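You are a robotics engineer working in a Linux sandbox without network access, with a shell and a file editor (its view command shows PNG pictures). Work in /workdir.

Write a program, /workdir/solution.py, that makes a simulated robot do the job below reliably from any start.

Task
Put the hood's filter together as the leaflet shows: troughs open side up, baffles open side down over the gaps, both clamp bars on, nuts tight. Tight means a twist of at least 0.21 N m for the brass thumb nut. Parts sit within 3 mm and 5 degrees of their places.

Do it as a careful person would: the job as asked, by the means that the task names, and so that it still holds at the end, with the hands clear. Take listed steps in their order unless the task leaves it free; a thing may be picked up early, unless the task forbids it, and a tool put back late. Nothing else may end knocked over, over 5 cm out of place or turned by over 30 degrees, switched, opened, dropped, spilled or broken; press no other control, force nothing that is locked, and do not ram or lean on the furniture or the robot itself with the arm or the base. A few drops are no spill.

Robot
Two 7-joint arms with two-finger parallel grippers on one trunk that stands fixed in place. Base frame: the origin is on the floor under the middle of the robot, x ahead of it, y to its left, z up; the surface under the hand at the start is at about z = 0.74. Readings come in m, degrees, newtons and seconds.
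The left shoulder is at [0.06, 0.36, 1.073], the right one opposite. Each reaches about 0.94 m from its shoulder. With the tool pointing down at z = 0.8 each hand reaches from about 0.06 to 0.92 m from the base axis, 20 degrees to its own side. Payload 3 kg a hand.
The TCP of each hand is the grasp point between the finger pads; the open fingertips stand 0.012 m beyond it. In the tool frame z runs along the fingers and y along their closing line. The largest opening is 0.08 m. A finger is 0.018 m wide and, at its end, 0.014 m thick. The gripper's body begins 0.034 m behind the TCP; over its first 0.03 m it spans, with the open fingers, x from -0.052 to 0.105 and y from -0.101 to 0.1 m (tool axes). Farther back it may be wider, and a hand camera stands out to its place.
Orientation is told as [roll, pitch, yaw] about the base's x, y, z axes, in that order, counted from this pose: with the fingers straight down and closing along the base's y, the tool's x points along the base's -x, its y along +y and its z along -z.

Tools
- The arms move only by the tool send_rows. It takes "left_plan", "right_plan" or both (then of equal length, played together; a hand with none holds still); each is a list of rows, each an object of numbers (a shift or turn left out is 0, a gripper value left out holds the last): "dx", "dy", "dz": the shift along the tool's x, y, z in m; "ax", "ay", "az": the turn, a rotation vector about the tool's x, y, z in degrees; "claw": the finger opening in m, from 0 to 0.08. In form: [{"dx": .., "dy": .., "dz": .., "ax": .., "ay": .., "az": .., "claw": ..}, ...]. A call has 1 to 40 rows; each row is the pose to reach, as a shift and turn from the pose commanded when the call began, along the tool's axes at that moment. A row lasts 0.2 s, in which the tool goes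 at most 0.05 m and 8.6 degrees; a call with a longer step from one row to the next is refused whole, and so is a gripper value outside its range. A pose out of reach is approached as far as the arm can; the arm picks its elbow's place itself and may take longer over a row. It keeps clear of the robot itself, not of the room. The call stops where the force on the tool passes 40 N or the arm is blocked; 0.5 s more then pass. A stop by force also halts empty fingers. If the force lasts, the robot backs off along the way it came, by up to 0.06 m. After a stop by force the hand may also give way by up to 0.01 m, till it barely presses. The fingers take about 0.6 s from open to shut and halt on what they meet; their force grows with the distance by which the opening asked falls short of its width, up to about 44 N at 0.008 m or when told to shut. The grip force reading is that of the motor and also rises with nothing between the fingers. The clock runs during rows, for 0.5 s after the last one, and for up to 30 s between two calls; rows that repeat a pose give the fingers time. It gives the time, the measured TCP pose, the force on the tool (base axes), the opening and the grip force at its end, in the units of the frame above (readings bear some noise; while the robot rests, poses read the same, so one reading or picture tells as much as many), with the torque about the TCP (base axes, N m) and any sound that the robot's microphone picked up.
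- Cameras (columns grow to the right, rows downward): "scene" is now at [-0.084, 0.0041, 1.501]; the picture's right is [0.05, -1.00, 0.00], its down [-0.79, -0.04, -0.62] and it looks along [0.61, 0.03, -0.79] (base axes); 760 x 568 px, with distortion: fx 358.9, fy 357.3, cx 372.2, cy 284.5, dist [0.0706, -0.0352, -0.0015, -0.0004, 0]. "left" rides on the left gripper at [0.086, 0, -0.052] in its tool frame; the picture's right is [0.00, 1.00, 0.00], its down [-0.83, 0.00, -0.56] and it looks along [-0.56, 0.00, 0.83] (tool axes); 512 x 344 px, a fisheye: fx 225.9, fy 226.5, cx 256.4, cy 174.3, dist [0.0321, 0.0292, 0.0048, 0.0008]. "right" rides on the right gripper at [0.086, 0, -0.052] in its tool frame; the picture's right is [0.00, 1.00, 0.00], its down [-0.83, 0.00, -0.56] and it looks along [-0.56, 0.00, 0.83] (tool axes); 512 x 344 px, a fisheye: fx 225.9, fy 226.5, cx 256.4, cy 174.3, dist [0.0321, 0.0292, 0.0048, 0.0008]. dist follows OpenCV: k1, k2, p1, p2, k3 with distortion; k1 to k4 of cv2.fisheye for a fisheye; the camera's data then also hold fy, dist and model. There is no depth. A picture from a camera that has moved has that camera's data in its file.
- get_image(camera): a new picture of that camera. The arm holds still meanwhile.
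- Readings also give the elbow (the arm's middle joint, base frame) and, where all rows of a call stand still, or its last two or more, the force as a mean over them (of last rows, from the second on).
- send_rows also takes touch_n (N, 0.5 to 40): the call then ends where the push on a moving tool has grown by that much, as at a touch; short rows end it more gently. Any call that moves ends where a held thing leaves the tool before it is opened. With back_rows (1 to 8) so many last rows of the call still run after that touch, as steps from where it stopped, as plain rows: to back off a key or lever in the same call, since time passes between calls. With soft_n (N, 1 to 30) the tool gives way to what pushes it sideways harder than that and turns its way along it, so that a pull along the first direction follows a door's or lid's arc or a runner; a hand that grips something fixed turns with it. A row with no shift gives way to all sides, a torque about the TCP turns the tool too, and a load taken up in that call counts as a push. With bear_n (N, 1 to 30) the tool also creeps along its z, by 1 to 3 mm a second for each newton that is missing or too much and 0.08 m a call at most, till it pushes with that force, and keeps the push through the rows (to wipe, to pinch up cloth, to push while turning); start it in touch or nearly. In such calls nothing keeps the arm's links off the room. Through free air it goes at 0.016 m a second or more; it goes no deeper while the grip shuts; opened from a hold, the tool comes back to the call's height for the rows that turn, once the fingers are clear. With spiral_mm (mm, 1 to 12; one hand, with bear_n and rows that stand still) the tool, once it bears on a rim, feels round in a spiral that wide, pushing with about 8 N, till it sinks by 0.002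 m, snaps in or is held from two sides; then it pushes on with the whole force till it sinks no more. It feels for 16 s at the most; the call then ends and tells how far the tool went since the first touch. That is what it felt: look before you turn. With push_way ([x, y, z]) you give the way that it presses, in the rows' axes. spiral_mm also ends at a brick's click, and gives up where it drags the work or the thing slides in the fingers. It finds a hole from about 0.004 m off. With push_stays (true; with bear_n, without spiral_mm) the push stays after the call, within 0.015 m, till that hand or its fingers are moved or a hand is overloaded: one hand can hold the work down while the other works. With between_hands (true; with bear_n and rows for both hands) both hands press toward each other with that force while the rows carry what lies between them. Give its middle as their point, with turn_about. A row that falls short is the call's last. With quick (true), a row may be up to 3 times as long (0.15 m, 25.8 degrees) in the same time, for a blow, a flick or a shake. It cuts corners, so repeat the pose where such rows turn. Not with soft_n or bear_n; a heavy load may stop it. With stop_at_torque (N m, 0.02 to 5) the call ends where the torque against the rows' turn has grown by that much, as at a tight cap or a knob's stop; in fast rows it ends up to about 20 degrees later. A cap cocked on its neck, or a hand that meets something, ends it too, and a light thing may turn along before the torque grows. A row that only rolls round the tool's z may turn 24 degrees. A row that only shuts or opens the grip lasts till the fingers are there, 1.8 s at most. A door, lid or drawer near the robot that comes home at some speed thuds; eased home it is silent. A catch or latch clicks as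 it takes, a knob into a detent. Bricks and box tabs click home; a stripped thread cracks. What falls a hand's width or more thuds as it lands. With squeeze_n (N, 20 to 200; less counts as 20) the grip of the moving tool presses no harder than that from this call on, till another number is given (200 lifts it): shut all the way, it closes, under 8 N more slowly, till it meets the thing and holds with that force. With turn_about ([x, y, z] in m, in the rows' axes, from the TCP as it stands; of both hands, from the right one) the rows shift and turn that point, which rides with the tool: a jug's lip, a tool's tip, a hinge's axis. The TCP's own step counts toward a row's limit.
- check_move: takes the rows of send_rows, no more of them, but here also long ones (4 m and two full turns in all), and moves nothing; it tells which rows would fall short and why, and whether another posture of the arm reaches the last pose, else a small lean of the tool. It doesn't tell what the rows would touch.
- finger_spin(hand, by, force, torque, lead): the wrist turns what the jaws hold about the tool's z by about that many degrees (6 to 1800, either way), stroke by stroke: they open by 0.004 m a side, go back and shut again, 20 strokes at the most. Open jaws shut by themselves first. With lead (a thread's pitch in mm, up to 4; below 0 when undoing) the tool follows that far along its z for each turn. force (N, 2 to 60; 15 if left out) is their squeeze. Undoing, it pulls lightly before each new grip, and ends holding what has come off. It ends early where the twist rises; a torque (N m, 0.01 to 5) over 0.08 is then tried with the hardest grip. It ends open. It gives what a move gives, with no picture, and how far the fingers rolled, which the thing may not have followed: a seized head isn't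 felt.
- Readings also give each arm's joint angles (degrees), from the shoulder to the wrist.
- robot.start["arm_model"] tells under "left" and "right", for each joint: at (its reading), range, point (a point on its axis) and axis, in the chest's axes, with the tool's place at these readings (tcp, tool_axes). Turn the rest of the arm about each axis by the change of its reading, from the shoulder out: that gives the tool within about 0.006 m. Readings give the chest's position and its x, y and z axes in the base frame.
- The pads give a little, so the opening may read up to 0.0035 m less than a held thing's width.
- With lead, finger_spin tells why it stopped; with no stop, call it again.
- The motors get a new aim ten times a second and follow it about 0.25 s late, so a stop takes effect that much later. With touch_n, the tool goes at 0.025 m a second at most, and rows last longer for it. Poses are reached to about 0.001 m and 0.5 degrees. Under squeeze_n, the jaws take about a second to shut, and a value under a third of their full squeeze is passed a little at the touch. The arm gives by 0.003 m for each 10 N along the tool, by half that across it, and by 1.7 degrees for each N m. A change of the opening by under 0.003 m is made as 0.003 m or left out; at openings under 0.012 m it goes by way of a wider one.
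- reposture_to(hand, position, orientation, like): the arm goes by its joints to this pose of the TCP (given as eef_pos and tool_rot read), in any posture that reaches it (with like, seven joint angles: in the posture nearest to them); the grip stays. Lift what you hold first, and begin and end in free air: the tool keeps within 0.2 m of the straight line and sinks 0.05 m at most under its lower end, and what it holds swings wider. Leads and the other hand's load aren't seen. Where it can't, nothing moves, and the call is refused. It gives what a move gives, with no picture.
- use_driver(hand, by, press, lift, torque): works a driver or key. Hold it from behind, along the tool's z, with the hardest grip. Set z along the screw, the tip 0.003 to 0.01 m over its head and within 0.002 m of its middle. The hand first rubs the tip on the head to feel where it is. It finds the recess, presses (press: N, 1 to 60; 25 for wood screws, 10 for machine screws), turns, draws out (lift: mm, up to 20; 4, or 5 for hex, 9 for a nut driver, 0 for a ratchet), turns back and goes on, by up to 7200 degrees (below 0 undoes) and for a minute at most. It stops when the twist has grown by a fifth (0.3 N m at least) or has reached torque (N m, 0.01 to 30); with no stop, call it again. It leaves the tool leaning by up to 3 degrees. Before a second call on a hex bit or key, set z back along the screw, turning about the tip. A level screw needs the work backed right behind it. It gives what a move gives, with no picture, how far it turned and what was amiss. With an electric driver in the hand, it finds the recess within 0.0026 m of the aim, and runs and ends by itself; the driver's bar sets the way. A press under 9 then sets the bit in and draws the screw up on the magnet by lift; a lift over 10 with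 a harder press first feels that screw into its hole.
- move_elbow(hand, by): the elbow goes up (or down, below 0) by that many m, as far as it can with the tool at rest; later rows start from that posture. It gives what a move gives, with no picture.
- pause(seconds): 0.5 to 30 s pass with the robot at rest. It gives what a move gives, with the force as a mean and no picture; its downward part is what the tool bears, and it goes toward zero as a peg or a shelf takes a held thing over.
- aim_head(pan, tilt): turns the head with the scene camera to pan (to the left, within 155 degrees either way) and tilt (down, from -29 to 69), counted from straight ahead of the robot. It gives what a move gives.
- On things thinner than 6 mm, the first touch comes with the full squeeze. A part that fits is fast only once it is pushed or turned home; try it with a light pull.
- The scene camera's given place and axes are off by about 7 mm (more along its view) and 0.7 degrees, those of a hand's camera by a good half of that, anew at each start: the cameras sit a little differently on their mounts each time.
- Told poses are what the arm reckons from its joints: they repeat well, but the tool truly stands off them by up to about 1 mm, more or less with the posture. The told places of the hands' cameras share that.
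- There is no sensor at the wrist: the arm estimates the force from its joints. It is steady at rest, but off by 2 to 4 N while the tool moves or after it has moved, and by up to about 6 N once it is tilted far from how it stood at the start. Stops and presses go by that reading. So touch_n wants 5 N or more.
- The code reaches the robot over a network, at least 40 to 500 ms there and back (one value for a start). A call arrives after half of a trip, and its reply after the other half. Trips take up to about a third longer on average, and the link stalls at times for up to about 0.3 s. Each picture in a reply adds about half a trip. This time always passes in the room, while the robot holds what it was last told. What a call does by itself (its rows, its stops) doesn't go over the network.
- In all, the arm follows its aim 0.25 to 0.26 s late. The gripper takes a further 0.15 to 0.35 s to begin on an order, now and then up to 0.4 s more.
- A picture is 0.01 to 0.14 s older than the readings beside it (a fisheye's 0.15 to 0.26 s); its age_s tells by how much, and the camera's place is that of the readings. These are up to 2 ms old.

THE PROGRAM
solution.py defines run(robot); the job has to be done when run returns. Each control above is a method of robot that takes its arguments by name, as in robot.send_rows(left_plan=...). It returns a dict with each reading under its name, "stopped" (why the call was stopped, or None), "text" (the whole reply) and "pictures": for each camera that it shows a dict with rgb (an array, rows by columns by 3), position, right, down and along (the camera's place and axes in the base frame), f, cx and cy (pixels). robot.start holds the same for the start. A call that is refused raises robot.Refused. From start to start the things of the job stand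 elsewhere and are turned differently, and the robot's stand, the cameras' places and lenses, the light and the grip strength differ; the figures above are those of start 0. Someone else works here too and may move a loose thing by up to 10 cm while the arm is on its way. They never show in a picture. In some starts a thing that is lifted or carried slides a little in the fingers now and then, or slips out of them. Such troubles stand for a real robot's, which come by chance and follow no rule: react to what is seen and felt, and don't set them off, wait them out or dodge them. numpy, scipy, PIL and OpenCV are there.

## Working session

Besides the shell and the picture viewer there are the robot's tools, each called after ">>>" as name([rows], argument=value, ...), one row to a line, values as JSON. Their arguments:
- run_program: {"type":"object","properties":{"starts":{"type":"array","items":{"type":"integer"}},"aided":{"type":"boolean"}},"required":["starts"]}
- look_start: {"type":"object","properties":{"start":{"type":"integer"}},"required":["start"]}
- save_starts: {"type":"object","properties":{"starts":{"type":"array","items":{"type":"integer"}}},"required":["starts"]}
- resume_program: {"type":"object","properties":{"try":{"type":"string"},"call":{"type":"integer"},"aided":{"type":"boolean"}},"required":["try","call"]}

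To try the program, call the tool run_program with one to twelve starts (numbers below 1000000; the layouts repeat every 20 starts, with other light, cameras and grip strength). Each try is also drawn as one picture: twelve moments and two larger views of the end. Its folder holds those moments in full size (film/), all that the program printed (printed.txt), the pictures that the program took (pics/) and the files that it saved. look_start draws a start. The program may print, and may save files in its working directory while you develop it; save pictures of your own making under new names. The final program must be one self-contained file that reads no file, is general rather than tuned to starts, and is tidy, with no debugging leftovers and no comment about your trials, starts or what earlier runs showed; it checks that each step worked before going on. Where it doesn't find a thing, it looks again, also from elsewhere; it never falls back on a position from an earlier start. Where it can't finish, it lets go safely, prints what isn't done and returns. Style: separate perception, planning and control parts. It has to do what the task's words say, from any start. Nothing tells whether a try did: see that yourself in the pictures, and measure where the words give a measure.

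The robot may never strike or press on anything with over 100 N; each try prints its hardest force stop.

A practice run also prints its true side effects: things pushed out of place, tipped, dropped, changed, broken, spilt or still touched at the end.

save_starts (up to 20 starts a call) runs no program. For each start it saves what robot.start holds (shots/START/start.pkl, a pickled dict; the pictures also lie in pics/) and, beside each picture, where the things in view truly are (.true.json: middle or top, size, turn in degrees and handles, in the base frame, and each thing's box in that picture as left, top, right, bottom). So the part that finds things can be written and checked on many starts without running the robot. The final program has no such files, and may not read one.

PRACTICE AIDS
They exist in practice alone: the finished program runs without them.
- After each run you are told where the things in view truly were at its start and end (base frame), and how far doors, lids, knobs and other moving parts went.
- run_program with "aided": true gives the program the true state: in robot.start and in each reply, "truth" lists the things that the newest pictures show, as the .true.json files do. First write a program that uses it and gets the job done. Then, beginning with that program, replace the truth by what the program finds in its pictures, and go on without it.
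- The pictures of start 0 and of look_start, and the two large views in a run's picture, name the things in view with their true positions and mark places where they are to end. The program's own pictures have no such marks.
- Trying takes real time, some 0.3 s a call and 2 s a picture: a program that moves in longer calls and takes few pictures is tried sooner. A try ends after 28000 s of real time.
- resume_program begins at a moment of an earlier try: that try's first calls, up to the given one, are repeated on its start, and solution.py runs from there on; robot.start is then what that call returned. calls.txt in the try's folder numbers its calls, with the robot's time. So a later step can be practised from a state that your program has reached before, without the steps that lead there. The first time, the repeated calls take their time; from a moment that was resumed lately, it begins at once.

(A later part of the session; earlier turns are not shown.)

```bash
cd /workdir; cat src/f_job.py
```

```text
# ======================================================================================
# Control: the job
# ======================================================================================

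LOW_HOVER = 0.025                           # height of the last look before a part goes in
SEAT_TOLERANCE = 0.0027
TORQUE = 0.35                               # N m, with a margin over the 0.21 that counts as tight
THREAD_PITCH = 1.0                          # mm
MOST_TROUBLES = 12                          # for one place


class Trouble(Exception):
    """A step did not work. The job goes on from what can be seen."""


class Job:
    def __init__(self, robot):
        self.robot, self.world = robot, World()
        self.arms = [Arm(robot, "left"), Arm(robot, "right")]
        self.arm = None                     # the arm at work; the other one is parked
        self.held = self.hold = None        # the part in its hand, and its pose in the tool's axes
        self.origin = None                  # where on the table that part lay
        self.ready, self.draws = False, 0

    # ---- moving about ----

    def use(self, arm):
        if self.arm is not arm:
            self.park()
        self.arm = arm

    def park(self):
        if self.arm:
            self.rise()
            self.go(self.arm.home)
        self.arm = None

    def rise(self):
        if self.arm.pose.p[2] < TABLE + 0.078:
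            self.arm.move(self.arm.pose.at_height(TABLE + 0.09))

    def go(self, goal, then=(), claw=None):
        """Travels to a pose in free air. False if the arm did not get there."""
        arm, points = self.arm, HAND_POINTS
        if self.held:
            half = np.array([self.held.shape.length, self.held.shape.width, self.held.shape.height]) / MM / 2
            points = np.concatenate([points, self.hold.apply(box_points(*zip(-half, half)))])
        arrived = arm.travel(way_round(arm.side, arm.pose, goal, self.world.leaflet, points), then, claw)
        self.check_grip()
        return arrived

    def check_grip(self):
        if self.held and self.arm.stopped:
            self.arm.rest()
        if self.held and not self.arm.holds(self.held.shape):
            raise Trouble(f"the {self.held.shape.name} slipped out of the fingers")

    def look(self):
        picture = self.arm.look()
        self.check_grip()
        return picture

    def load(self):
        return [(self.held.shape, self.arm.pose @ self.hold)] if self.held else []

    # ---- looking around ----

    def scene_pictures(self):
        """Pictures of the table from the head, turned a little further for each new one."""
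        self.park()
        for pan, tilt in ((0, 52), (20, 56), (-20, 56)):
            self.robot.aim_head(pan=pan, tilt=tilt)
            data = self.robot.get_image(camera="scene")["pictures"]["scene"]
            yield Picture(data, told_camera(data).shifted(self.world.scene_shift))

    def hand_pictures(self):
        """Pictures of each side of the table from a hand."""
        for arm in self.arms:
            self.use(arm)
            for x, y in ((0.42, 0.32), (0.56, 0.36), (0.45, 0.05)):
                self.go(tool_pose((x, y * arm.sign, 0.97), 0, 15), claw=0.08)
                yield self.look()

    def prepare(self):
        """Finds the frame and the leaflet, and learns how the hands' cameras sit."""
        world = self.world
        for arm in self.arms:
            self.use(arm)
        for picture in chain(self.scene_pictures(), self.hand_pictures()):
            world.frame = find_frame(picture)
            if world.frame:
                world.leaflet = find_leaflet(picture, world.frame)
                break
        else:
            raise Trouble("the frame is not in sight")
        for arm in reversed(self.arms):
            self.use(arm)
            self.calibrate(arm)
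        self.ready = True

    def calibrate(self, arm):
        world, sightings = self.world, []
        for yaw in (0, -90 * arm.sign, -180 * arm.sign):
            view = tool_pose(world.frame.apply([-0.01, 0, 0.14]), world.frame.yaw + yaw)
            self.go(view.shifted(0.035 * view.R[:, 0]), claw=0.08)
            picture = self.look()
            guess = find_frame(picture, world.frame) or world.frame
            found = fit([picture], FRAME, guess, spread_of(6, 6, 6, 0.6, 0.6, 2))
            if found.support < SURE[FRAME]:
                raise Trouble("the frame is not where it was seen")
            world.frame = Pose.flat(*found.pose.p[:2], TABLE, found.pose.yaw)
            sightings.append((picture, found))
        mount, frame, worst = calibrate(sightings, arm.mount, world.frame)
        if worst > 6:
            raise Trouble("the frame moved between the looks at it")
        arm.mount, world.frame = mount, frame
        world.front_view = sightings[0][0]
        world.front_view.camera = world.front_view.tool @ mount

    def survey(self, shape):
        """Looks over the table, from more and more places, till a part of the shape shows."""
        world = self.world
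        earlier, world.loose = world.loose, []
        for k, picture in enumerate(chain(self.scene_pictures(), self.hand_pictures())):
            if k == 0:
                world.take_overview(picture)
            world.survey(picture, shape, earlier)
            if world.candidates(shape):
                return

    def see_frame(self, pictures):
        """Adds a picture to the list and finds the frame in it, from higher up if need be."""
        pictures.append(self.look())
        if self.world.track_frame(pictures, self.load()):
            return
        for height in (0.13, 0.2):
            self.rise()
            self.go(tool_pose(self.world.frame.apply([-0.04, 0, height]), self.world.frame.yaw))
            pictures[:] = [self.look()]
            if self.world.track_frame(pictures, self.load()):
                return
        raise Trouble("the frame is not in sight")

    # ---- picking ----

    def pick(self, place):
        """Takes a part for the place and lifts it; gives the plan that it followed."""
        world = self.world
        felt = [part for part in world.loose if part.felt]
        if not felt:
            self.survey(place.shape)
        plan = plan_pick(world, self.arms, felt or world.candidates(place.shape), place,
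                         lambda arm: 10.0 * (arm is not self.arm))
        if plan is None:
            world.loose = []
            raise Trouble(f"no {place.shape.name} is in sight and in reach")
        self.use(plan.arm)
        if felt:
            self.go(plan.grasp.hover, [plan.grasp.tool], GRIPS[place.shape].opening)
        else:
            plan = self.approach(plan, place)
        self.take(plan.grasp)
        return plan

    def approach(self, plan, place):
        """Looks at the part from aside and from above, till the hand stands over its grasp."""
        world, arm, part = self.world, self.arm, plan.grasp.part
        view, pictures, misses = plan.grasp.hover @ Pose((0, 0.035, -0.035)), [], 0
        for _ in range(6):
            self.go(view, [plan.grasp.tool], GRIPS[part.shape].opening)
            pictures = pictures[-1:] + [self.look()]
            if not world.examine(part, pictures):
                misses += 1
                if misses > 1:
                    break
                view, pictures = plan.grasp.hover @ Pose((0.05, 0, -0.11)), []
                continue
            if part.shape is not place.shape:
                raise Trouble(f"what looked like a {place.shape.name} is a {part.shape.name}")
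            if part.shape is NUT and sits_squarely(part.pose, world.frame @ place.seat):
                world.seated.append(place)
                raise Trouble("the nut is on its stud after all")
            plan = plan_pick(world, self.arms, [part], place, lambda other: 30.0 * (other is not arm))
            if plan is None or plan.arm is not arm:
                raise Trouble(f"the {part.shape.name} is not in good reach of the {arm.side} hand")
            view = plan.grasp.hover
            if len(pictures) == 2 and arm.near(view, 0.015, 15):
                self.go(view, [plan.grasp.tool])
                return plan
        world.loose.remove(part)
        if misses > 1:
            world.blanks.append(part)
        else:
            world.failures.append((arm.side, plan.grasp.tool))
        raise Trouble(f"the hand does not get over the {part.shape.name}")

    def take(self, grasp):
        world, arm, part = self.world, self.arm, grasp.part
        felt, part.felt = part.felt, False
        world.failures.append((arm.side, grasp.tool))
        if arm.move(grasp.tool.backed(0.028), claw=GRIPS[part.shape].opening):
            arm.feel_to(grasp.tool, 0.004, 8)
        if not arm.near(grasp.tool, 0.005, 3):
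            raise Trouble(f"the fingers do not get down beside the {part.shape.name}")
        arm.grip(0.0)
        hold = arm.holds(part.shape) and arm.pose.inv() @ grasp.tool @ grasp.hold
        if hold and not felt:
            hold = locate_held(arm.look(), part.shape, hold, world.assembly(), fresh=True)
        if not hold:
            arm.grip(GRIPS[part.shape].opening)
            raise Trouble(f"the fingers did not shut on the {part.shape.name} as planned")
        world.failures.pop()
        world.loose.remove(part)
        self.held, self.hold = part, hold
        if not world.on_frame(part.pose):
            self.origin = part.pose
        arm.move(arm.pose.raised(0.012), arm.pose.raised(HOVER))
        self.check_grip()

    # ---- placing ----

    def let_go(self, opening):
        """Opens the fingers and draws back; gives the pose in which the part was left."""
        pose = self.arm.pose @ self.hold
        self.held = None
        self.arm.grip(opening)
        self.arm.move(self.arm.pose.backed(0.02), self.arm.pose.backed(0.02).raised(HOVER - 0.02))
        return pose

    def set_down(self, tool):
        """Lays the held part on the table."""
        self.go(tool.raised(HOVER), [tool])
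        self.arm.move(tool.raised(0.02))
        self.arm.move(tool.raised(-0.016), touch_n=6)
        self.let_go(GRIPS[self.held.shape].opening)

    def aim(self, place, tool, pictures, hold_shows=True):
        """Looks at the held part and its place together; gives the tool pose that seats it."""
        self.see_frame(pictures)
        if hold_shows:
            things = [(BACKDROP, self.world.frame)] if place.shape in CHANNELS else self.world.assembly()
            hold = locate_held(pictures[-1], place.shape, self.hold, things)
            if hold is None:
                raise Trouble(f"the {place.shape.name} does not show in the fingers as it should")
            self.hold = hold
        tools = seat_tools(self.arm.side, self.world.frame @ place.seat, self.hold)
        tool = max(tools, key=lambda each: each.R[:, 0] @ tool.R[:, 0])
        if angle_between(tool.R[:, 2], -UP) > 14:
            raise Trouble(f"the {place.shape.name} has turned in the fingers")
        return tool

    def line_up(self, place, tool):
        """Brings the held part just over its place; gives the tool pose that seats it."""
        arm = self.arm
        for _ in range(4):
            self.rise()
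            self.go(lookout(self.world.frame, place, tool, HOVER), [tool.raised(HOVER), tool])
            pictures, planned = [], tool
            tool = self.aim(place, tool, pictures)
            if np.linalg.norm(tool.p - planned.p) < 0.015:
                arm.move(tool.raised(HOVER - 0.012), tool.raised(LOW_HOVER))
                tool = self.aim(place, tool, pictures, hold_shows=place.shape not in CHANNELS)
                if arm.near(tool.raised(LOW_HOVER), 0.004, 2.5):
                    return tool
        raise Trouble(f"the {place.shape.name} does not stay over its place")

    def lower(self, place, tool):
        """Feels the held part down, round about if it catches; gives how far above its seat the hand ends."""
        arm = self.arm
        arm.move(tool.raised(LOW_HOVER - 0.003))
        arm.feel_to(tool.raised(-0.005), 0.0085, 6)
        self.check_grip()
        if arm.pose.p[2] - tool.p[2] > 0.0035 or place.shape is NUT:
            arm.send([{"dz": 0.0}] * 2, bear_n=8, spiral_mm=4)
            self.check_grip()
        return arm.pose.p[2] - tool.p[2]

    def insert(self, place, tool):
        """Sets the held part into its place. A hand that ends a little high may hold a part that has slid."""
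        for allowed in (0.0035, 0.0105, 0.0105):
            tool = self.line_up(place, tool)
            if self.lower(place, tool) < allowed:
                return
        raise Trouble(f"the {place.name} does not go into its place")

    def feel_top(self, place, pose):
        """Whether the middle of a part that was left at this pose is as high as it should be; also its pose."""
        arm, seat = self.arm, pose.at_height(TABLE + place.seat.p[2])
        tool = tool_pose(seat.raised(place.shape.height / 2 + FINGER_TIP).p, split_yaw(arm.side, arm.pose.R)[0])
        arm.grip(GRIPS[place.shape].feel)
        arm.move(tool.raised(0.022))
        arm.feel_to(tool.raised(-0.012), 0.0145, 6)
        excess = arm.pose.p[2] - tool.p[2]
        self.rise()
        return abs(excess) < SEAT_TOLERANCE, Pose.flat(*seat.raised(excess).p, pose.yaw)

    def fill(self, place):
        plan = self.pick(place)
        if plan.grasp.lean is not None:
            return self.set_down(plan.destination)
        self.insert(place, plan.destination)
        pose = self.let_go(GRIPS[place.shape].release)
        if place.shape is not NUT:          # a nut is looked at before it is turned
            right, pose = self.feel_top(place, pose)
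            if not right:
                self.world.loose.append(Part(place.shape, pose, felt=True))
                raise Trouble(f"the {place.name} does not sit right")
        self.world.seated.append(place)

    # ---- making room and tightening ----

    def stand_over(self, place, drop=0.0):
        """Looks at a seated part from near by; gives the tool pose that grasps it, and the picture."""
        arm, grip = self.arm, GRIPS[place.shape]

        def grasp():
            seat = (self.world.frame @ place.seat).raised(grip.rise - drop)
            tool = seat_tools(arm.side, seat, Pose(R=TOOL_DOWN))[0]
            return tool_pose(tool.p, split_yaw(arm.side, tool.R)[0])

        for _ in range(4):
            planned, pictures = grasp(), []
            self.go(lookout(self.world.frame, place, planned, 0.04), [planned], grip.opening)
            self.see_frame(pictures)
            if np.linalg.norm(grasp().p - planned.p) < 0.015:
                self.go(grasp().raised(0.035), [grasp()])
                self.see_frame(pictures)
                if arm.near(grasp().raised(0.035), 0.005, 3):
                    return grasp(), pictures
        raise Trouble(f"the hand does not get over the {place.name}")

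    def reach_down(self, tool):
        self.arm.move(tool.raised(0.025))
        self.arm.feel_to(tool, 0.003, 8)
        if not self.arm.near(tool, 0.003, 3):
            raise Trouble("the fingers met something on the way down")

    def make_room(self):
        """Draws the frame away from the leaflet, by its near bar."""
        self.use(self.arm or self.arms[0])
        self.reach_down(self.stand_over(NEAR_BAR)[0])
        arm, shift = self.arm, -draw_needed(self.world) * self.world.leaflet.R[:, 0]
        arm.grip(0.0)
        if arm.holds(BAR):
            arm.move(arm.pose.shifted(shift), touch_n=25)
            self.world.frame = self.world.frame.shifted(shift)
        arm.grip(GRIPS[BAR].release)
        self.rise()
        self.see_frame([])

    def spin(self, turns, force):
        """Turns the nut between the fingers; gives the turns made and whether it has come tight."""
        arm = self.arm
        arm.read(self.robot.finger_spin(hand=arm.side, by=360 * turns, force=force, torque=TORQUE, lead=THREAD_PITCH))
        return arm.reply.get("fingers rolled", 0) / 360, "torque asked" in (arm.stopped or "")

    def tighten(self, place):
        """Runs a nut down its stud in a few goes, looking at it before each."""
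        self.use(self.arm or self.arms[0])
        drop, tight = 0.0, False
        for turns, force in ((1, 20), (3, 40), (3, 40), (2, 40), (2, 60), (2, 60), (0, 0)):
            tool, pictures = self.stand_over(place, drop)
            right, pose = self.world.find_nut_on(place, pictures, drop)
            if not right:
                self.world.seated.remove(place)
                raise Trouble(f"the {place.name} is not on its stud")
            drop = float(np.clip(TABLE + place.seat.p[2] - pose.p[2], 0, NUT_RUN))
            if tight and drop > NUT_RUN - 0.002:
                return self.world.tight.append(place)
            if turns:
                self.reach_down(Pose(pose.p, tool.R).raised(GRIPS[NUT].rise))
                made, tight = self.spin(turns, force)
                drop = min(drop + made * THREAD_PITCH * MM, NUT_RUN)
                self.arm.grip(GRIPS[NUT].release)
                self.rise()
        raise Trouble(f"the {place.name} does not come tight")

    # ---- the whole job ----

    def recover(self):
        """Frees the hand after a step that did not work."""
        if self.held and self.arm.holds(self.held.shape):
            self.rise()
            with suppress(Trouble):
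                self.set_down(seat_tools(self.arm.side, self.origin, self.hold)[0])
        self.held = None
        if self.arm:
            self.rise()

    def insist(self, step, done):
        """Repeats a step till it is done. False if it keeps going wrong."""
        for _ in range(MOST_TROUBLES):
            if done():
                break
            try:
                step()
            except (Trouble, self.robot.Refused) as trouble:
                print(f"Trying again: {trouble}.")
                self.recover()
        return done()

    def advance(self, place):
        """The next step towards having the place done."""
        world = self.world
        if place in world.seated:
            return self.tighten(place)
        if place in (FAR_BAR, FAR_NUT) and draw_needed(world) > 0.008 and self.draws < 2:
            self.draws += 1
            self.make_room()
        self.fill(place)

    def finished(self, place):
        return place in (self.world.tight if place.shape is NUT else self.world.seated)

    def run(self):
        if self.insist(self.prepare, lambda: self.ready):
            for place in PLACES:
                if not self.insist(lambda: self.advance(place), lambda: self.finished(place)):
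                    break
        self.park()
        missing = [place.name for place in PLACES if not self.finished(place)]
        print("Not done: " + ", ".join(missing) + "." if missing else "The filter is assembled.")


def run(robot):
    Job(robot).run()
```

```bash
cd /workdir; cat src/a_head.py src/b_shapes.py
```

```text
"""Assemble a baffle filter: three troughs, four baffles, two clamp bars, two thumb nuts.

The file has four parts: geometry and the shapes of the parts, perception, planning, control.
Lengths are in metres, angles in degrees unless a name says otherwise.
"""
import math
from collections import namedtuple
from contextlib import suppress
from functools import lru_cache
from itertools import chain

import cv2
import numpy as np
from scipy.optimize import least_squares
from scipy.spatial.transform import Rotation

# ======================================================================================
# Geometry
# ======================================================================================

UP = np.array([0.0, 0.0, 1.0])
TOOL_DOWN = np.diag([-1.0, 1.0, -1.0])      # the tool's axes at roll = pitch = yaw = 0


def turn(vector):
    """Rotation matrix of a rotation vector in radians."""
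    return cv2.Rodrigues(np.asarray(vector, float))[0]


def turn_vector(matrix):
    return Rotation.from_matrix(matrix).as_rotvec()


def about(axis, degrees):
    return turn(np.eye(3)["xyz".index(axis)] * math.radians(degrees))


def unit(v):
    v = np.asarray(v, float)
    return v / np.maximum(np.linalg.norm(v, axis=-1, keepdims=True), 1e-12)


def wrap(angle, period=360.0):
    return (angle + period / 2) % period - period / 2


def angle_between(a, b):
    return math.degrees(math.acos(np.clip(unit(a) @ unit(b), -1, 1)))


class Pose:
    """A rigid placement: position p and axes R (as columns)."""

    def __init__(self, p=(0, 0, 0), R=np.eye(3)):
        self.p = np.array(p, float)
        self.R = np.array(R, float)

    @staticmethod
    def flat(x, y, z, yaw=0.0):
        return Pose((x, y, z), about("z", yaw))

    def __matmul__(self, other):
        return Pose(self.R @ other.p + self.p, self.R @ other.R)

    def inv(self):
        return Pose(-self.R.T @ self.p, self.R.T)

    def apply(self, points):
        return np.asarray(points, float) @ self.R.T + self.p

    def shifted(self, shift):
        return Pose(self.p + shift, self.R)

    def raised(self, height):
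        return self.shifted(height * UP)

    def at_height(self, z):
        return self.raised(z - self.p[2])

    def nudged(self, step):
        """Moved by step[:3] and turned by step[3:] (radians), both in its own axes."""
        return self @ Pose(step[:3], turn(step[3:]))

    def backed(self, distance):
        """Moved against its own z, as a hand that draws back."""
        return self.shifted(-distance * self.R[:, 2])

    def step_to(self, other):
        return np.r_[self.R.T @ (other.p - self.p), turn_vector(self.R.T @ other.R)]

    @property
    def yaw(self):
        return math.degrees(math.atan2(self.R[1, 0] - self.R[0, 1], self.R[0, 0] + self.R[1, 1]))

    @property
    def tilt(self):
        return angle_between(self.R[:, 2], UP)


def tool_pose(position, yaw=0.0, pitch=0.0):
    """A hand pointing down; a positive pitch turns its camera towards straight down."""
    return Pose(position, about("z", yaw) @ about("y", pitch) @ TOOL_DOWN)


# ======================================================================================
# Shapes (given in millimetres, kept in metres)
# ======================================================================================

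MM = 0.001
TABLE = 0.74
BOARD = TABLE + 0.012                       # top of the boards that the parts lie on
LEAFLET_HALF_WIDTH, LEAFLET_HEIGHT, LEAFLET_LEAN = 0.21, 0.265, 0.585


class Shape:
    """Samples along a thing's edges, and boxes that stand for it where it blocks the view."""

    def __init__(self, name, size=(0, 0, 0), colour=None):
        self.name, self.colour = name, colour
        self.length, self.width, self.height = np.array(size) * MM
        self.edges = np.zeros((0, 4, 3))    # point, tangent and the normals of the two faces
        self.colours = np.zeros(0, "U5")
        self.creases = np.zeros(0, bool)    # shows even where both faces are in view
        self.boxes = np.zeros((0, 2, 3))
        self.tones = np.zeros(0, "U5")      # edges of this colour do not show in front of the box

    def edge(self, colour, a, b, faces, spacing, crease=False):
        a, b = np.array(a, float), np.array(b, float)
        count = max(1, round(np.linalg.norm(b - a) / spacing))
        rows = [[(a + (b - a) * (k + 0.5) / count) * MM, unit(b - a), *faces] for k in range(count)]
        self.edges = np.concatenate([self.edges, rows])
        self.colours = np.r_[self.colours, [colour] * count]
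        self.creases = np.r_[self.creases, [crease] * count]

    def solid(self, x, y, z, tone=""):
        self.boxes = np.concatenate([self.boxes, [np.sort([x, y, z]).T * MM]])
        self.tones = np.r_[self.tones, [tone]]

    def prism(self, colour, corners, z, spacing, edges="top side foot", creases=""):
        """The edges of an upright prism whose corners run anticlockwise."""
        corners = np.array(corners, float)
        sides = np.roll(corners, -1, 0) - corners
        normals = unit(np.c_[sides[:, 1], -sides[:, 0], np.zeros(len(sides))])
        for k, (a, b) in enumerate(zip(corners, corners + sides)):
            lines = {"top": ((*a, z[1]), (*b, z[1]), (normals[k], UP)),
                     "foot": ((*a, z[0]), (*b, z[0]), (normals[k], -UP)),
                     "side": ((*a, z[0]), (*a, z[1]), (normals[k], normals[k - 1]))}
            for name in edges.split():
                self.edge(colour, *lines[name], spacing, name in creases)

    def box(self, colour, x, y, z, spacing, **options):
        (x0, x1), (y0, y1) = sorted(x), sorted(y)
        self.prism(colour, [(x0, y0), (x1, y0), (x1, y1), (x0, y1)], z, spacing, **options)
        self.solid(x, y, z, colour if colour == "black" else "")

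    def cylinder(self, colour, x, y, radius, z, count, **options):
        angles = np.arange(count) * 2 * math.pi / count
        ring = np.c_[np.cos(angles), np.sin(angles)] * radius / math.cos(math.pi / count) ** 0.7
        self.prism(colour, ring + (x, y), z, 2.0, **options)
        half = 0.68 * radius
        if z[1] > z[0]:
            self.solid((x - half, x + half), (y - half, y + half), z)


def frame_shape():
    """x runs along the channels, y along the bars; the origin lies on the table."""
    shape = Shape("frame", (212, 262, 42))
    for end in (-1, 1):
        for y in (-90, -30, 30, 90):
            shape.box("black", (85.1 * end, 100.5 * end), (y - 17.6, y + 17.6), (4.8, 21.8), 4)
            shape.box("black", (70.8 * end, 85.0 * end), (y - 8.1, y + 8.1), (4.8, 12.1), 4)
        shape.solid((101 * end, 105.5 * end), (-130, 130), (0, 24.9), "black")     # mirrors the blocks
        shape.solid((-105, 105), (128 * end, 130.3 * end), (0, 25.6))
        shape.solid((-85, 85), (99 * end, 100.5 * end), (0, 18))
        for y, top in ((-121, 38), (0, 42), (121, 38)):                             # pins and stud
            shape.solid((92 * end, 96 * end), (y - 2, y + 2), (0, top))
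        x, y = 105.6 * end, 130.4 * end
        shape.edge("steel", (x, -128, 24.9), (x, 128, 24.9), ((end, 0, 0), UP), 5, crease=True)
        shape.edge("steel", (-103, y, 25.6), (103, y, 25.6), ((0, end, 0), UP), 5, crease=True)
    return shape


def trough_shape():
    shape = Shape("trough", (168, 42, 14), "steel")
    shape.solid((-84, 84), (-21, 21), (-7, -6))
    for side in (-1, 1):
        x, y = 84 * side, 21.2 * side
        shape.solid((-84, 84), (19.8 * side, 21 * side), (-7, 7))
        shape.edge("steel", (-84, y, 7), (84, y, 7), ((0, side, 0), UP), 4, crease=True)
        shape.edge("steel", (x, -18, -6), (x, 18, -6), ((side, 0, 0), UP), 1.5, crease=True)
    return shape


def baffle_shape():
    shape = Shape("baffle", (200, 42, 16), "steel")
    shape.solid((-100, 100), (-19, 19), (-8, 7.8))
    shape.solid((-100, 100), (-20.8, 20.8), (-8, 5.8))
    for side in (-1, 1):
        x, flat, wall = 100.1 * side, 19.1 * side, 21 * side
        shape.edge("steel", (-100, flat, 8), (100, flat, 8), ((0, side, 0), UP), 8, crease=True)
        shape.edge("steel", (-100, wall, 6.3), (100, wall, 6.3), ((0, side, 0), UP), 5)
        shape.edge("steel", (x, -18, 8), (x, 18, 8), ((side, 0, 0), UP), 1.5, crease=True)
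    return shape


def bar_shape():
    shape = Shape("bar", (262, 23, 8), "blue")
    shape.box("blue", (-131.1, 131.1), (-11.5, 11.5), (-4, 4), 4, edges="top", creases="top")
    for x in (-121, 0, 121):
        shape.cylinder("black", x, 0, 3.1, (4, 4), 16, edges="top", creases="top")
    return shape


def nut_shape():
    """A knurled disc on a boss."""
    shape = Shape("nut", (27, 27, 14), "brass")
    shape.cylinder("brass", 0, 0, 13.4, (-2.8, 7), 32, creases="top")
    shape.cylinder("brass", 0, 0, 7.0, (-7, -2.8), 16, edges="side foot")
    shape.cylinder("black", 0, 0, 2.95, (7, 7), 16, edges="top", creases="top")
    shape.cylinder("black", 0, 0, 2.95, (-7, -7), 16, edges="foot", creases="foot")
    return shape


def leaflet_shape():
    """Only its lower edge, which x points away from."""
    shape = Shape("leaflet")
    shape.edge("steel", (2, -200, 4), (2, 200, 4), (unit((-1, 0, LEAFLET_LEAN)), -UP), 4)
    shape.solid((5, 6), (-200, 200), (0, 1))
    return shape


def backdrop_shape():
    """The frame with all in it and the leaflet behind it, as one mass of steel."""
    shape = Shape("backdrop")
    shape.solid((-109, 109), (-134, 134), (0, 2), "steel")
    shape.solid((-109, -100), (-134, 134), (0, 26), "steel")
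    shape.solid((109, 900), (-400, 400), (0, 2), "steel")
    return shape


def hand_shape(opening):
    """The fingers and the gripper's body, a little oversize, in the tool's axes."""
    shape, half = Shape("hand"), opening / MM / 2
    for side in (-1, 1):
        shape.solid((-10, 10), ((half + 1) * side, (half + 16) * side), (-14, 14))
        shape.solid((-12, 12), ((half + 7) * side, (half + 30) * side), (-28, -6))
        shape.solid((-12, 12), ((half + 12) * side, (half + 42) * side), (-50, -20))
    shape.solid((-50, 32), (-104, 104), (-100, -37))
    return shape


FRAME, TROUGH, BAFFLE, NUT = frame_shape(), trough_shape(), baffle_shape(), nut_shape()
BAR, LEAFLET, BACKDROP = bar_shape(), leaflet_shape(), backdrop_shape()


class Place:
    """Where a part belongs in the frame."""

    def __init__(self, name, shape, x, y, z, yaw=0):
        self.name, self.shape = name, shape
        self.seat = Pose.flat(x * MM, y * MM, z * MM, yaw)


NUT_RUN = 0.006                             # how far a nut runs down from where it is set on its stud
NEAR_BAR, FAR_BAR = Place("near bar", BAR, -94, 0, 30, 90), Place("far bar", BAR, 94, 0, 30, 90)
FAR_NUT, NEAR_NUT = Place("far nut", NUT, 94, 0, 47), Place("near nut", NUT, -94, 0, 47)
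PLACES = [*(Place(f"trough {k + 1}", TROUGH, 0, y, 11) for k, y in enumerate((-60, 0, 60))),
          *(Place(f"baffle {k + 1}", BAFFLE, 0, y, 18) for k, y in enumerate((90, 30, -30, -90))),
          NEAR_BAR, FAR_BAR, FAR_NUT, NEAR_NUT]


@lru_cache(maxsize=None)
def assembled(*places):
    """The frame with these places filled. The bars hide its end walls, so their edges stand in."""
    shape = frame_shape()
    for place in places:
        for box in place.shape.boxes:
            shape.solid(*place.seat.apply(box).T / MM)
        if place.shape is BAR:
            x = place.seat.p[0] / MM
            shape.box("blue", (x - 11.5, x + 11.5), (-131.1, 131.1), (26, 34), 4, edges="top foot", creases="top")
            shape.cylinder("steel", x, 0, 3.0, (34, 40), 16, edges="side")
            for end in (-1, 1):             # short, but they alone fix the place along the bar
                y = 131.1 * end
                shape.edge("blue", (x - 10, y, 34), (x + 10, y, 34), ((0, end, 0), UP), 0.8, crease=True)
    return shape
```

```bash
cd /workdir; cat src/c_see.py src/c_find.py
```

```text
# ======================================================================================
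# Perception: pictures
# ======================================================================================

# Colours as stretches of the plane (log red/green, log green/blue), counted from the boards' green.
BOARD_GREEN = np.array([-0.12, 0.23])
COLOURS = {"green": ((-0.02, -0.02), (0.03, 0.03), 0.07),
           "wood": ((0.42, 0.27), (0.54, 0.52), 0.09),
           "steel": ((0.15, -0.16), (0.34, 0.10), 0.07),
           "blue": ((-0.06, -0.32), (0.07, -0.23), 0.07)}


def blur(image, sigma):
    return cv2.GaussianBlur(image, (0, 0), sigma)


def ramp(value, low, high):
    return np.clip((value - low) / (high - low), 0, 1)


def told_camera(data):
    return Pose(data["position"], np.array([data["right"], data["down"], data["along"]]).T)


class Picture:
    """A picture with its lens, its place and the hand that stands in its view."""

    def __init__(self, data, camera, tool=None, opening=0.08):
        self.data, self.camera, self.tool = data, camera, tool
        self.hand = [(hand_shape(opening), tool)] if tool else []
        self.fisheye = data["model"] == "fisheye"
        self.rgb = blur(np.asarray(data["rgb"], np.float32), 0.6)
        logs = np.log(blur(self.rgb, 0.8) + 4)
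        self.light = logs.mean(2)
        chroma = -np.diff(logs, axis=2)
        green = BOARD_GREEN
        for tolerance in (0.12, 0.06):
            sample = chroma[::3, ::3][self.light[::3, ::3] > 3.6]
            sample = sample[np.abs(sample - green).max(1) < tolerance]
            green = np.median(sample, axis=0) if len(sample) > 150 else green
        self.chroma = (chroma - green).astype(np.float32)
        self.layers = {}

    def layer(self, colour):
        """How much each pixel looks like the colour, from 0 to 1."""
        if colour not in self.layers:
            self.layers[colour] = self._likeness(colour).astype(np.float32)
        return self.layers[colour]

    def _likeness(self, colour):
        red, yellow = self.chroma[..., 0], self.chroma[..., 1]
        if colour == "black":
            return np.clip((5.2 - self.light) / 2.4, 0, 1)
        if colour == "blue":
            return ramp(-yellow - 0.3 * np.maximum(red, 0), 0.0, 0.24)
        if colour == "brass":
            return ramp(yellow - np.maximum(0.2 + 0.55 * red, 1.1 * red - 0.02), 0.0, 0.14)
        if colour == "board":               # with its wooden rim
            return cv2.dilate(blur(self.layer("green"), 1.5), np.ones((15, 15)))
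        if colour == "metal":
            return 1 - np.maximum(self.layer("green"), ramp(yellow, 0.14, 0.28))
        a, b, width = (np.array(v, np.float32) for v in COLOURS[colour])
        along = np.clip((self.chroma - a) @ (b - a) / ((b - a) @ (b - a)), 0, 1)
        distance = np.linalg.norm(self.chroma - a - along[..., None] * (b - a), axis=2)
        return ramp(distance, 1.6 * width, 0.6 * width)

    def pixels(self, points):
        c, k = self.camera.inv().apply(points), self.data["dist"]
        if self.fisheye:
            radius = np.hypot(c[..., 0], c[..., 1]) + 1e-12
            angle = np.arctan2(radius, c[..., 2])
            scale = angle * np.polyval([*k[::-1], 1], angle ** 2) / radius
            x, y = c[..., 0] * scale, c[..., 1] * scale
        else:
            a, b = (np.clip(c[..., i] / np.maximum(c[..., 2], 1e-3), -1.4, 1.4) for i in (0, 1))
            r2 = a * a + b * b
            scale = np.polyval([k[4], k[1], k[0], 1], r2)
            x = a * scale + 2 * k[2] * a * b + k[3] * (r2 + 2 * a * a)
            y = b * scale + 2 * k[3] * a * b + k[2] * (r2 + 2 * b * b)
        return np.stack([self.data["f"] * x + self.data["cx"], self.data["fy"] * y + self.data["cy"]], -1)

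    def inside(self, pixels, border=4):
        height, width = self.light.shape
        u, v = pixels[..., 0], pixels[..., 1]
        within = (u > border) & (v > border) & (u < width - border) & (v < height - border)
        if self.fisheye:
            within &= np.hypot(u - width / 2, v - height / 2) < 0.5 * width - border
        return within

    @staticmethod
    def sample(image, pixels):
        return cv2.remap(image, pixels.astype(np.float32), None, cv2.INTER_LINEAR,
                         borderMode=cv2.BORDER_REPLICATE)

    def first_hits(self, points, things):
        """For the ray to each point: the share of its length at which it meets a thing, and the tone there."""
        nearest, tones = np.full(len(points), np.inf), np.zeros(len(points), "U5")
        for shape, pose in self.hand + list(things):
            eye = pose.inv().apply(self.camera.p)
            ways = ((points - self.camera.p) @ pose.R + 1e-9).astype(np.float32)
            cuts = (shape.boxes - eye).astype(np.float32)[None] / ways[:, None, None]
            enter = np.minimum(cuts[:, :, 0], cuts[:, :, 1]).max(2)
            leave = np.maximum(cuts[:, :, 0], cuts[:, :, 1]).min(2)
            enter = np.where((enter < leave) & (enter > 0), enter, np.inf)
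            closer = enter.min(1) < nearest
            tones = np.where(closer, shape.tones[enter.argmin(1)], tones)
            nearest = np.minimum(nearest, enter.min(1))
        return nearest, tones


# ======================================================================================
# Perception: fitting a shape's edges
# ======================================================================================

PITCH = 0.5                                 # pixels between the samples across an edge


class Edges:
    """The edges of a shape that a picture can show, and the contrast found across each."""

    def __init__(self, picture, shape, pose, things, reach):
        own, tangent, face_a, face_b = shape.edges.transpose(1, 0, 2)
        sight = unit(pose.inv().apply(picture.camera.p) - own)
        sees_a, sees_b = (sight * face_a).sum(1) > 0, (sight * face_b).sum(1) > 0
        outward = unit(np.cross(tangent, sight))
        lean = np.where((sees_a & sees_b)[:, None], face_a, face_a + face_b)
        outward *= np.sign((outward * lean).sum(1, keepdims=True))
        keep = (sees_a != sees_b) | (sees_b & shape.creases)
        keep &= np.abs((tangent * sight).sum(1)) < 0.95
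        keep &= picture.inside(picture.pixels(pose.apply(own)))
        keep = np.flatnonzero(keep)
        probes = pose.apply(own + 0.5 * MM * (outward + sight))[keep]
        hit, tones = picture.first_hits(probes, [(shape, pose), *things])
        keep = keep[(hit > 0.995) & (tones != shape.colours[keep])]
        self.count, self.own, self.colours = len(keep), own[keep], shape.colours[keep]
        self.crosswise = np.abs(tangent[keep, 1]) > 0.7
        self._project(picture, pose, tangent[keep], outward[keep])
        self.offsets = np.arange(-reach, reach + PITCH / 2, PITCH)
        self.peaks = self.places = np.zeros((0, len(self.offsets)))
        if self.count:
            self._measure(picture, reach)

    def _project(self, picture, pose, tangent, outward):
        """Where each sample lies, and how far a step of the pose moves it across its edge."""
        self.at = picture.pixels(pose.apply(self.own))
        moved = picture.pixels(pose.apply(self.own[:, None] + 1e-5 * np.eye(3)))
        flow = (moved - self.at[:, None]) / 1e-5
        self.along = unit(np.einsum("nk,nkp->np", tangent, flow))
        self.across = self.along[:, ::-1] * (1, -1)
        self.across *= np.sign(np.einsum("nk,nkp,np->n", outward, flow, self.across))[:, None]
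        slope = np.einsum("nkp,np->nk", flow, self.across)
        self.slopes = np.c_[slope, np.cross(self.own, slope)]

    def _measure(self, picture, reach):
        """Rates each local peak of contrast from 0 to 1; the shape's colour belongs inside."""
        pad = 6
        span = np.arange(-reach - pad * PITCH, reach + (pad + 0.5) * PITCH, PITCH)
        lines = self.at[:, None] + span[:, None] * self.across[:, None]
        profile = sum(picture.sample(picture.rgb, lines + k * self.along[:, None])
                      for k in (-1.5, 0, 1.5)) / 3

        def shifted(table, k):
            return table[:, pad + k:len(span) - pad + k]

        steep = np.linalg.norm(np.roll(profile, -1, 1) - np.roll(profile, 1, 1), axis=2)
        left, middle, right = (shifted(steep, k) for k in (-1, 0, 1))
        level = (shifted(profile, -3) + shifted(profile, 3)).mean(2) / 2
        contrast = (middle / (4.0 + 0.04 * level)) ** 2
        likeness = np.zeros(steep.shape)
        for colour in set(self.colours):
            rows = self.colours == colour
            likeness[rows] = picture.sample(picture.layer(colour), lines[rows])
        sense = np.clip(2.5 * (shifted(likeness, -5) - shifted(likeness, 5)), -1, 1)
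        is_peak = (middle >= left) & (middle > right) & picture.inside(shifted(lines, 0), 2)
        self.peaks = is_peak * contrast / (1 + contrast) * (0.5 + 0.5 * sense)
        bend = np.minimum(left - 2 * middle + right, -1e-6)
        self.places = self.offsets + PITCH * np.clip(0.5 * (left - right) / bend, -0.5, 0.5)

    def nearness(self, sigma):
        """For each sample and offset, the rating of the best peak within about sigma pixels."""
        table = self.peaks.copy()
        for k in range(1, min(int(2.5 * sigma / PITCH), len(self.offsets) - 1) + 1):
            fade = math.exp(-0.5 * (k * PITCH / sigma) ** 2)
            table[:, k:] = np.maximum(table[:, k:], fade * self.peaks[:, :-k])
            table[:, :-k] = np.maximum(table[:, :-k], fade * self.peaks[:, k:])
        return table

    def rate(self, table, steps):
        columns = np.rint((steps @ self.slopes.T - self.offsets[0]) / PITCH).astype(int)
        return table[np.arange(self.count), np.clip(columns, 0, len(self.offsets) - 1)].sum(1)

    def match(self, step, sigma):
        """The peak that each sample takes after a step of the pose, and its weight."""
        miss = self.places - (self.slopes @ step)[:, None]
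        rating = self.peaks * np.exp(-0.5 * (miss / sigma) ** 2)
        rows, best = np.arange(self.count), rating.argmax(1)
        return self.places[rows, best], rating[rows, best]


# support is the mean rating of all edges, latest that in the last picture, ends that of the edges
# which fix the place along the shape's length. The counts are per picture, and the covariance is in
# the shape's own axes.
Fit = namedtuple("Fit", "pose support latest ends count end_count covariance",
                 defaults=(0.0, 0.0, 0.0, 0, 0, np.eye(6)))


def spread_of(x=0.0, y=0.0, z=0.0, roll=0.0, pitch=0.0, yaw=0.0):
    """How far a pose may be off, in millimetres and degrees along its own axes."""
    return np.r_[np.array([x, y, z]) * MM, np.radians([roll, pitch, yaw])] + 1e-7


def coarse_step(views, offset, spread, sigma):
    """The best step of the pose, by drawing ever closer round the best of many random ones."""
    random = np.random.default_rng(0)
    mean, covariance = -offset / spread / 2, np.eye(6)
    for stage in range(8):
        tables = [edges.nearness(max(1.2, sigma * 0.75 ** stage)) for edges in views]
        draws = random.multivariate_normal(mean, covariance, 1500 if stage == 0 else 400, method="cholesky")
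        draws[0], draws[1] = mean, 0
        score = sum(edges.rate(table, draws * spread) for edges, table in zip(views, tables))
        score = score - 0.5 * ((draws + offset / spread) ** 2).sum(1)
        best = draws[np.argsort(-score)[:30]]
        mean, covariance = best[0], np.cov(best.T) + 1e-4 * np.eye(6)
    return mean * spread


def fine_step(views, offset, spread, noise=1.2):
    step, slopes = np.zeros(6), np.concatenate([edges.slopes for edges in views]) / noise
    for sigma in (1.5, 1.2, 1.0, 0.8, 0.8):
        places, weights = map(np.concatenate, zip(*(edges.match(step, sigma) for edges in views)))
        covariance = np.linalg.inv(slopes.T * weights @ slopes + np.diag(spread ** -2.0))
        step = covariance @ (slopes.T * weights @ places / noise - offset / spread ** 2)
    return step, covariance


def fit(pictures, shape, guess, spread, things=(), reaches=(16, 8)):
    """Fits a shape's edges near a guess; things are (shape, pose) pairs that block the view."""
    pose = guess
    for stage, reach in enumerate((*reaches, 4, 4)):
        views = [Edges(picture, shape, pose, things, reach) for picture in pictures]
        count = sum(edges.count for edges in views)
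        if count < 12:
            return Fit(guess)
        offset = guess.step_to(pose)
        if stage < len(reaches):
            step = coarse_step(views, offset, spread, reach / 4)
        else:
            step, covariance = fine_step(views, offset, spread)
        pose = pose.nudged(step)
    ratings = [edges.match(step, 1.0)[1] for edges in views]
    ends = np.concatenate([rating[edges.crosswise] for rating, edges in zip(ratings, views)])
    means = [each.sum() / max(len(each), 6) for each in (np.concatenate(ratings), ratings[-1], ends)]
    return Fit(pose, *means, count // len(pictures), len(ends) // len(pictures), covariance)


def calibrate(sightings, mount, frame):
    """The camera's mount and the frame's place that best explain fits from several sides.

    sightings holds pairs of a picture and the frame's fit in it, with all six axes free."""
    slack = np.diag(spread_of(0.4, 0.4, 0.4, 0.1, 0.1, 0.1) ** 2)     # the arm's own error
    weights = [np.linalg.inv(np.linalg.cholesky(found.covariance + slack)) for _, found in sightings]

    def unpack(x):
        return mount.nudged(x[:6]), frame.nudged(np.r_[x[6:8], 0, 0, 0, x[8]])

    def misfit(x):
        new_mount, new_frame = unpack(x)
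        misses = [weight @ found.pose.step_to(picture.camera @ (picture.tool @ new_mount).inv() @ new_frame)
                  for weight, (picture, found) in zip(weights, sightings)]
        return np.concatenate([*misses, x[:6] / spread_of(6, 6, 6, 0.6, 0.6, 0.6)])

    result = least_squares(misfit, np.zeros(9), x_scale=1e-3, loss="soft_l1", f_scale=2.0)
    return (*unpack(result.x), np.abs(result.fun).max())


# ======================================================================================
# Perception: finding things
# ======================================================================================

WORKSPACE = ((0.17, 0.94), (-0.62, 0.70))
PARTS_PLANE = BOARD + 0.014


def mirrored(zones):
    return [(weight / 2, sorted((sign * x[0], sign * x[1])), y) for weight, x, y in zones for sign in (-1, 1)]


def pattern_of(shape):
    """Zones (weight, x range, range of |y|) where the shape's colour should and should not be."""
    x, y = shape.length / MM / 2, shape.width / MM / 2
    if shape is NUT:
        return mirrored([(1.0, (0, 7), (0, 7)), (-0.7, (21, 29), (0, 29)), (-0.7, (0, 21), (21, 29))])
    return mirrored([(0.65, (0, x - 14), (0, y - 4)), (0.35, (x - 14, x - 2), (0, y - 4)),
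                     (-0.5, (0, x), (y + 5, y + 13)), (-0.35, (x + 3, x + 14), (0, y))])


FRAME_RING = mirrored([(0.5, (74, 104), (0, 128)), (0.5, (0, 72), (104, 128)),
                       (-0.3, (114, 126), (0, 131)), (-0.3, (0, 106), (140, 152))])
FRAME_EMPTY = FRAME_RING + mirrored([(-0.6, (0, 60), (0, 88))])
LEAFLET_FOOT = [(0.5, (0, 10), (0, 205)), (0.5, (10, 40), (180, 205)),
                (-0.5, (-10, 0), (0, 205)), (-0.5, (5, 30), (222, 250))]


def around(point, radius):
    return tuple((max(low, middle - radius), min(high, middle + radius))
                 for middle, (low, high) in zip(point, WORKSPACE))


class TopView:
    """A picture laid flat on a level plane."""

    def __init__(self, picture, z, bounds=WORKSPACE, step=2.5 * MM):
        self.picture, self.step = picture, step
        xs, ys = (np.arange(low, high, step) for low, high in bounds)
        self.points = np.stack(np.meshgrid(xs, ys, [z], indexing="ij"), -1)[:, :, 0]
        self.pixels = picture.pixels(self.points)
        self.seen = picture.inside(self.pixels) & ~self.shows([])

    def shows(self, things):
        """Where the picture shows the hand or one of the things."""
        hits = self.picture.first_hits(self.points.reshape(-1, 3), things)[0]
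        return np.isfinite(hits).reshape(self.points.shape[:2])

    def layer(self, colour):
        return self.picture.sample(self.picture.layer(colour), self.pixels) * self.seen

    def match(self, layer, zones, yaws):
        """For each place, how well the zones match there at the best yaw, and that yaw."""
        half = math.ceil(max(math.hypot(np.abs(x).max(), y[1]) for _, x, y in zones) * MM / self.step)
        u, v = np.mgrid[-half:half + 1, -half:half + 1] * self.step / MM
        best, best_yaw = np.full(layer.shape, -9, np.float32), np.zeros(layer.shape)
        for yaw in yaws:
            cos, sin = math.cos(math.radians(yaw)), math.sin(math.radians(yaw))
            x, y = cos * u + sin * v, np.abs(cos * v - sin * u)
            masks = [(x >= xs[0]) & (x < xs[1]) & (y >= ys[0]) & (y < ys[1]) for _, xs, ys in zones]
            kernel = sum(zone[0] * mask / mask.sum() for zone, mask in zip(zones, masks))
            score = cv2.filter2D(layer, -1, kernel.astype(np.float32), borderType=cv2.BORDER_CONSTANT)
            best_yaw[score > best] = yaw
            best = np.maximum(best, score)
        return best, best_yaw

    def best(self, score, yaws):
        index = np.unravel_index(score.argmax(), score.shape)
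        return float(score[index]), Pose.flat(*self.points[index], yaws[index])


def find_frame(picture, near=None):
    """The empty frame anywhere, or the frame in any state near where it was."""
    view = TopView(picture, TABLE + 0.018, around(near.p, 0.3) if near else WORKSPACE)
    yaws = np.arange(-36, 37, 3) + (near.yaw if near else 0)
    score, yaws = view.match(view.layer("metal"), FRAME_RING if near else FRAME_EMPTY, yaws)
    if near:
        score[np.linalg.norm(view.points[..., :2] - near.p[:2], axis=2) > 0.13] = -9
    score, pose = view.best(score, yaws)
    return pose.at_height(TABLE) if score > 0.4 else None


def find_leaflet(picture, frame):
    """The middle of the leaflet's lower edge, with x pointing away from the frame."""
    view = TopView(picture, TABLE, around(frame.apply([0.2, 0, 0]), 0.36))
    local = frame.inv().apply(view.points)
    layer = view.layer("steel") * (local[..., 0] > 0.112)
    score, yaws = view.match(layer, LEAFLET_FOOT, np.arange(-30, 31, 2))
    score[(local[..., 0] < 0.125) | (local[..., 0] > 0.32)] = -9
    score, pose = view.best(score, yaws)
    return pose if score > 0.45 else None


def shows_leaflet(eye, points, leaflet):
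    """Whether the sight lines through the points meet the leaflet."""
    eye, points = leaflet.inv().apply(eye), leaflet.inv().apply(points)
    normal = np.array([1, 0, -LEAFLET_LEAN])
    share = (-0.008 - eye @ normal) / ((points - eye) @ normal + 1e-9)
    cut = eye + share[..., None] * (points - eye)
    return ((share > 0) & (np.abs(cut[..., 1]) < LEAFLET_HALF_WIDTH + 0.012)
            & (cut[..., 2] > 0) & (cut[..., 2] < LEAFLET_HEIGHT + 0.015))


def room_around(points, shape, pose):
    """How far the points lie outside a part's outline, seen from above."""
    local = np.abs(pose.inv().apply(points))
    return np.maximum(local[..., 0] - shape.length / 2, local[..., 1] - shape.width / 2)


def outline_of(shape):
    """A box round a seated part, with room for a nut to run down and for the camera's error."""
    outline = Shape("outline")
    x, y = np.array([shape.length, shape.width]) / MM / 2 + 4
    outline.solid((-x, x), (-y, y), (-13, shape.height / MM / 2 + 1))
    return outline


def find_parts(picture, shapes, frame, seated, leaflet, bounds=WORKSPACE, least=0.45):
    """Loose parts of one colour as (score, shape, pose), best first. Steel counts only outside the frame."""
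    is_nut = shapes[0] is NUT
    view = TopView(picture, PARTS_PLANE - (0.006 if is_nut else 0), bounds)
    layer = view.layer(shapes[0].colour)
    if shapes[0].colour == "steel":
        layer *= room_around(view.points, FRAME, frame) > 0.004
    else:
        layer *= ~view.shows([(outline_of(place.shape), frame @ place.seat)
                              for place in seated if place.shape in shapes])
    if leaflet:
        layer *= ~shows_leaflet(picture.camera.p, view.points, leaflet)
    if is_nut:                              # wood in the dark under the table looks like brass
        light = picture.sample(picture.light, view.pixels)
        layer *= ramp(light - np.percentile(light, 70), -1.2, -0.8)
    maps = [view.match(layer, pattern_of(shape), [0] if is_nut else np.arange(-90, 90, 3))
            for shape in shapes]
    found = []
    for _ in range(40):
        bests = [view.best(*both) for both in maps]
        k = int(np.argmax([score for score, _ in bests]))
        (score, pose), shape = bests[k], shapes[k]
        if score < least:
            break
        room = room_around(view.points, shape, pose)
        if layer[room < -0.006].mean() > 0.6 * score:       # not yet explained by other parts
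            beside = (room > 0.005) & (room < 0.013)
            left = pose.inv().apply(view.points)[..., 1] > 0
            sides = [layer[beside & half].sum() / beside.sum() for half in (left, ~left)]
            score -= 2 * abs(sides[0] - sides[1])           # the edge of something larger
            if score > least:
                found.append((score, shape, pose.at_height(PARTS_PLANE + 0.001 - shape.height / 2)))
                layer[room < 0.004] = 0
        for score_map, _ in maps:
            score_map[room < 0.008] = -9
    return sorted(found, key=lambda entry: -entry[0])


def find_fallen(picture, before, shape, frame):
    """A channel that has come to lie on the frame since an earlier picture from the same place, or None."""
    view = TopView(picture, TABLE + 0.034, around(frame.p, 0.3))
    change = picture.light - before.light
    change = np.abs(change - np.median(change)) + np.linalg.norm(picture.chroma - before.chroma, axis=2)
    layer = ramp(picture.sample(change, view.pixels), 0.05, 0.2) * view.layer("metal")
    score, yaws = view.match(layer, pattern_of(shape), np.arange(-90, 90, 3))
    score[room_around(view.points, FRAME, frame) > 0.06] = -9
    score, pose = view.best(score, yaws)
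    return pose.raised(-shape.height / 2) if score > 0.2 else None


def find_free_spot(picture, near):
    """A place on a board with room for a nut and the fingers."""
    view = TopView(picture, BOARD, around(near, 0.3))
    score, yaws = view.match(view.layer("green"), [(1.0, (-42, 42), (0, 42))], [0])
    return view.best(score - 0.5 * np.linalg.norm(view.points[..., :2] - near[:2], axis=2), yaws)[1].p
```

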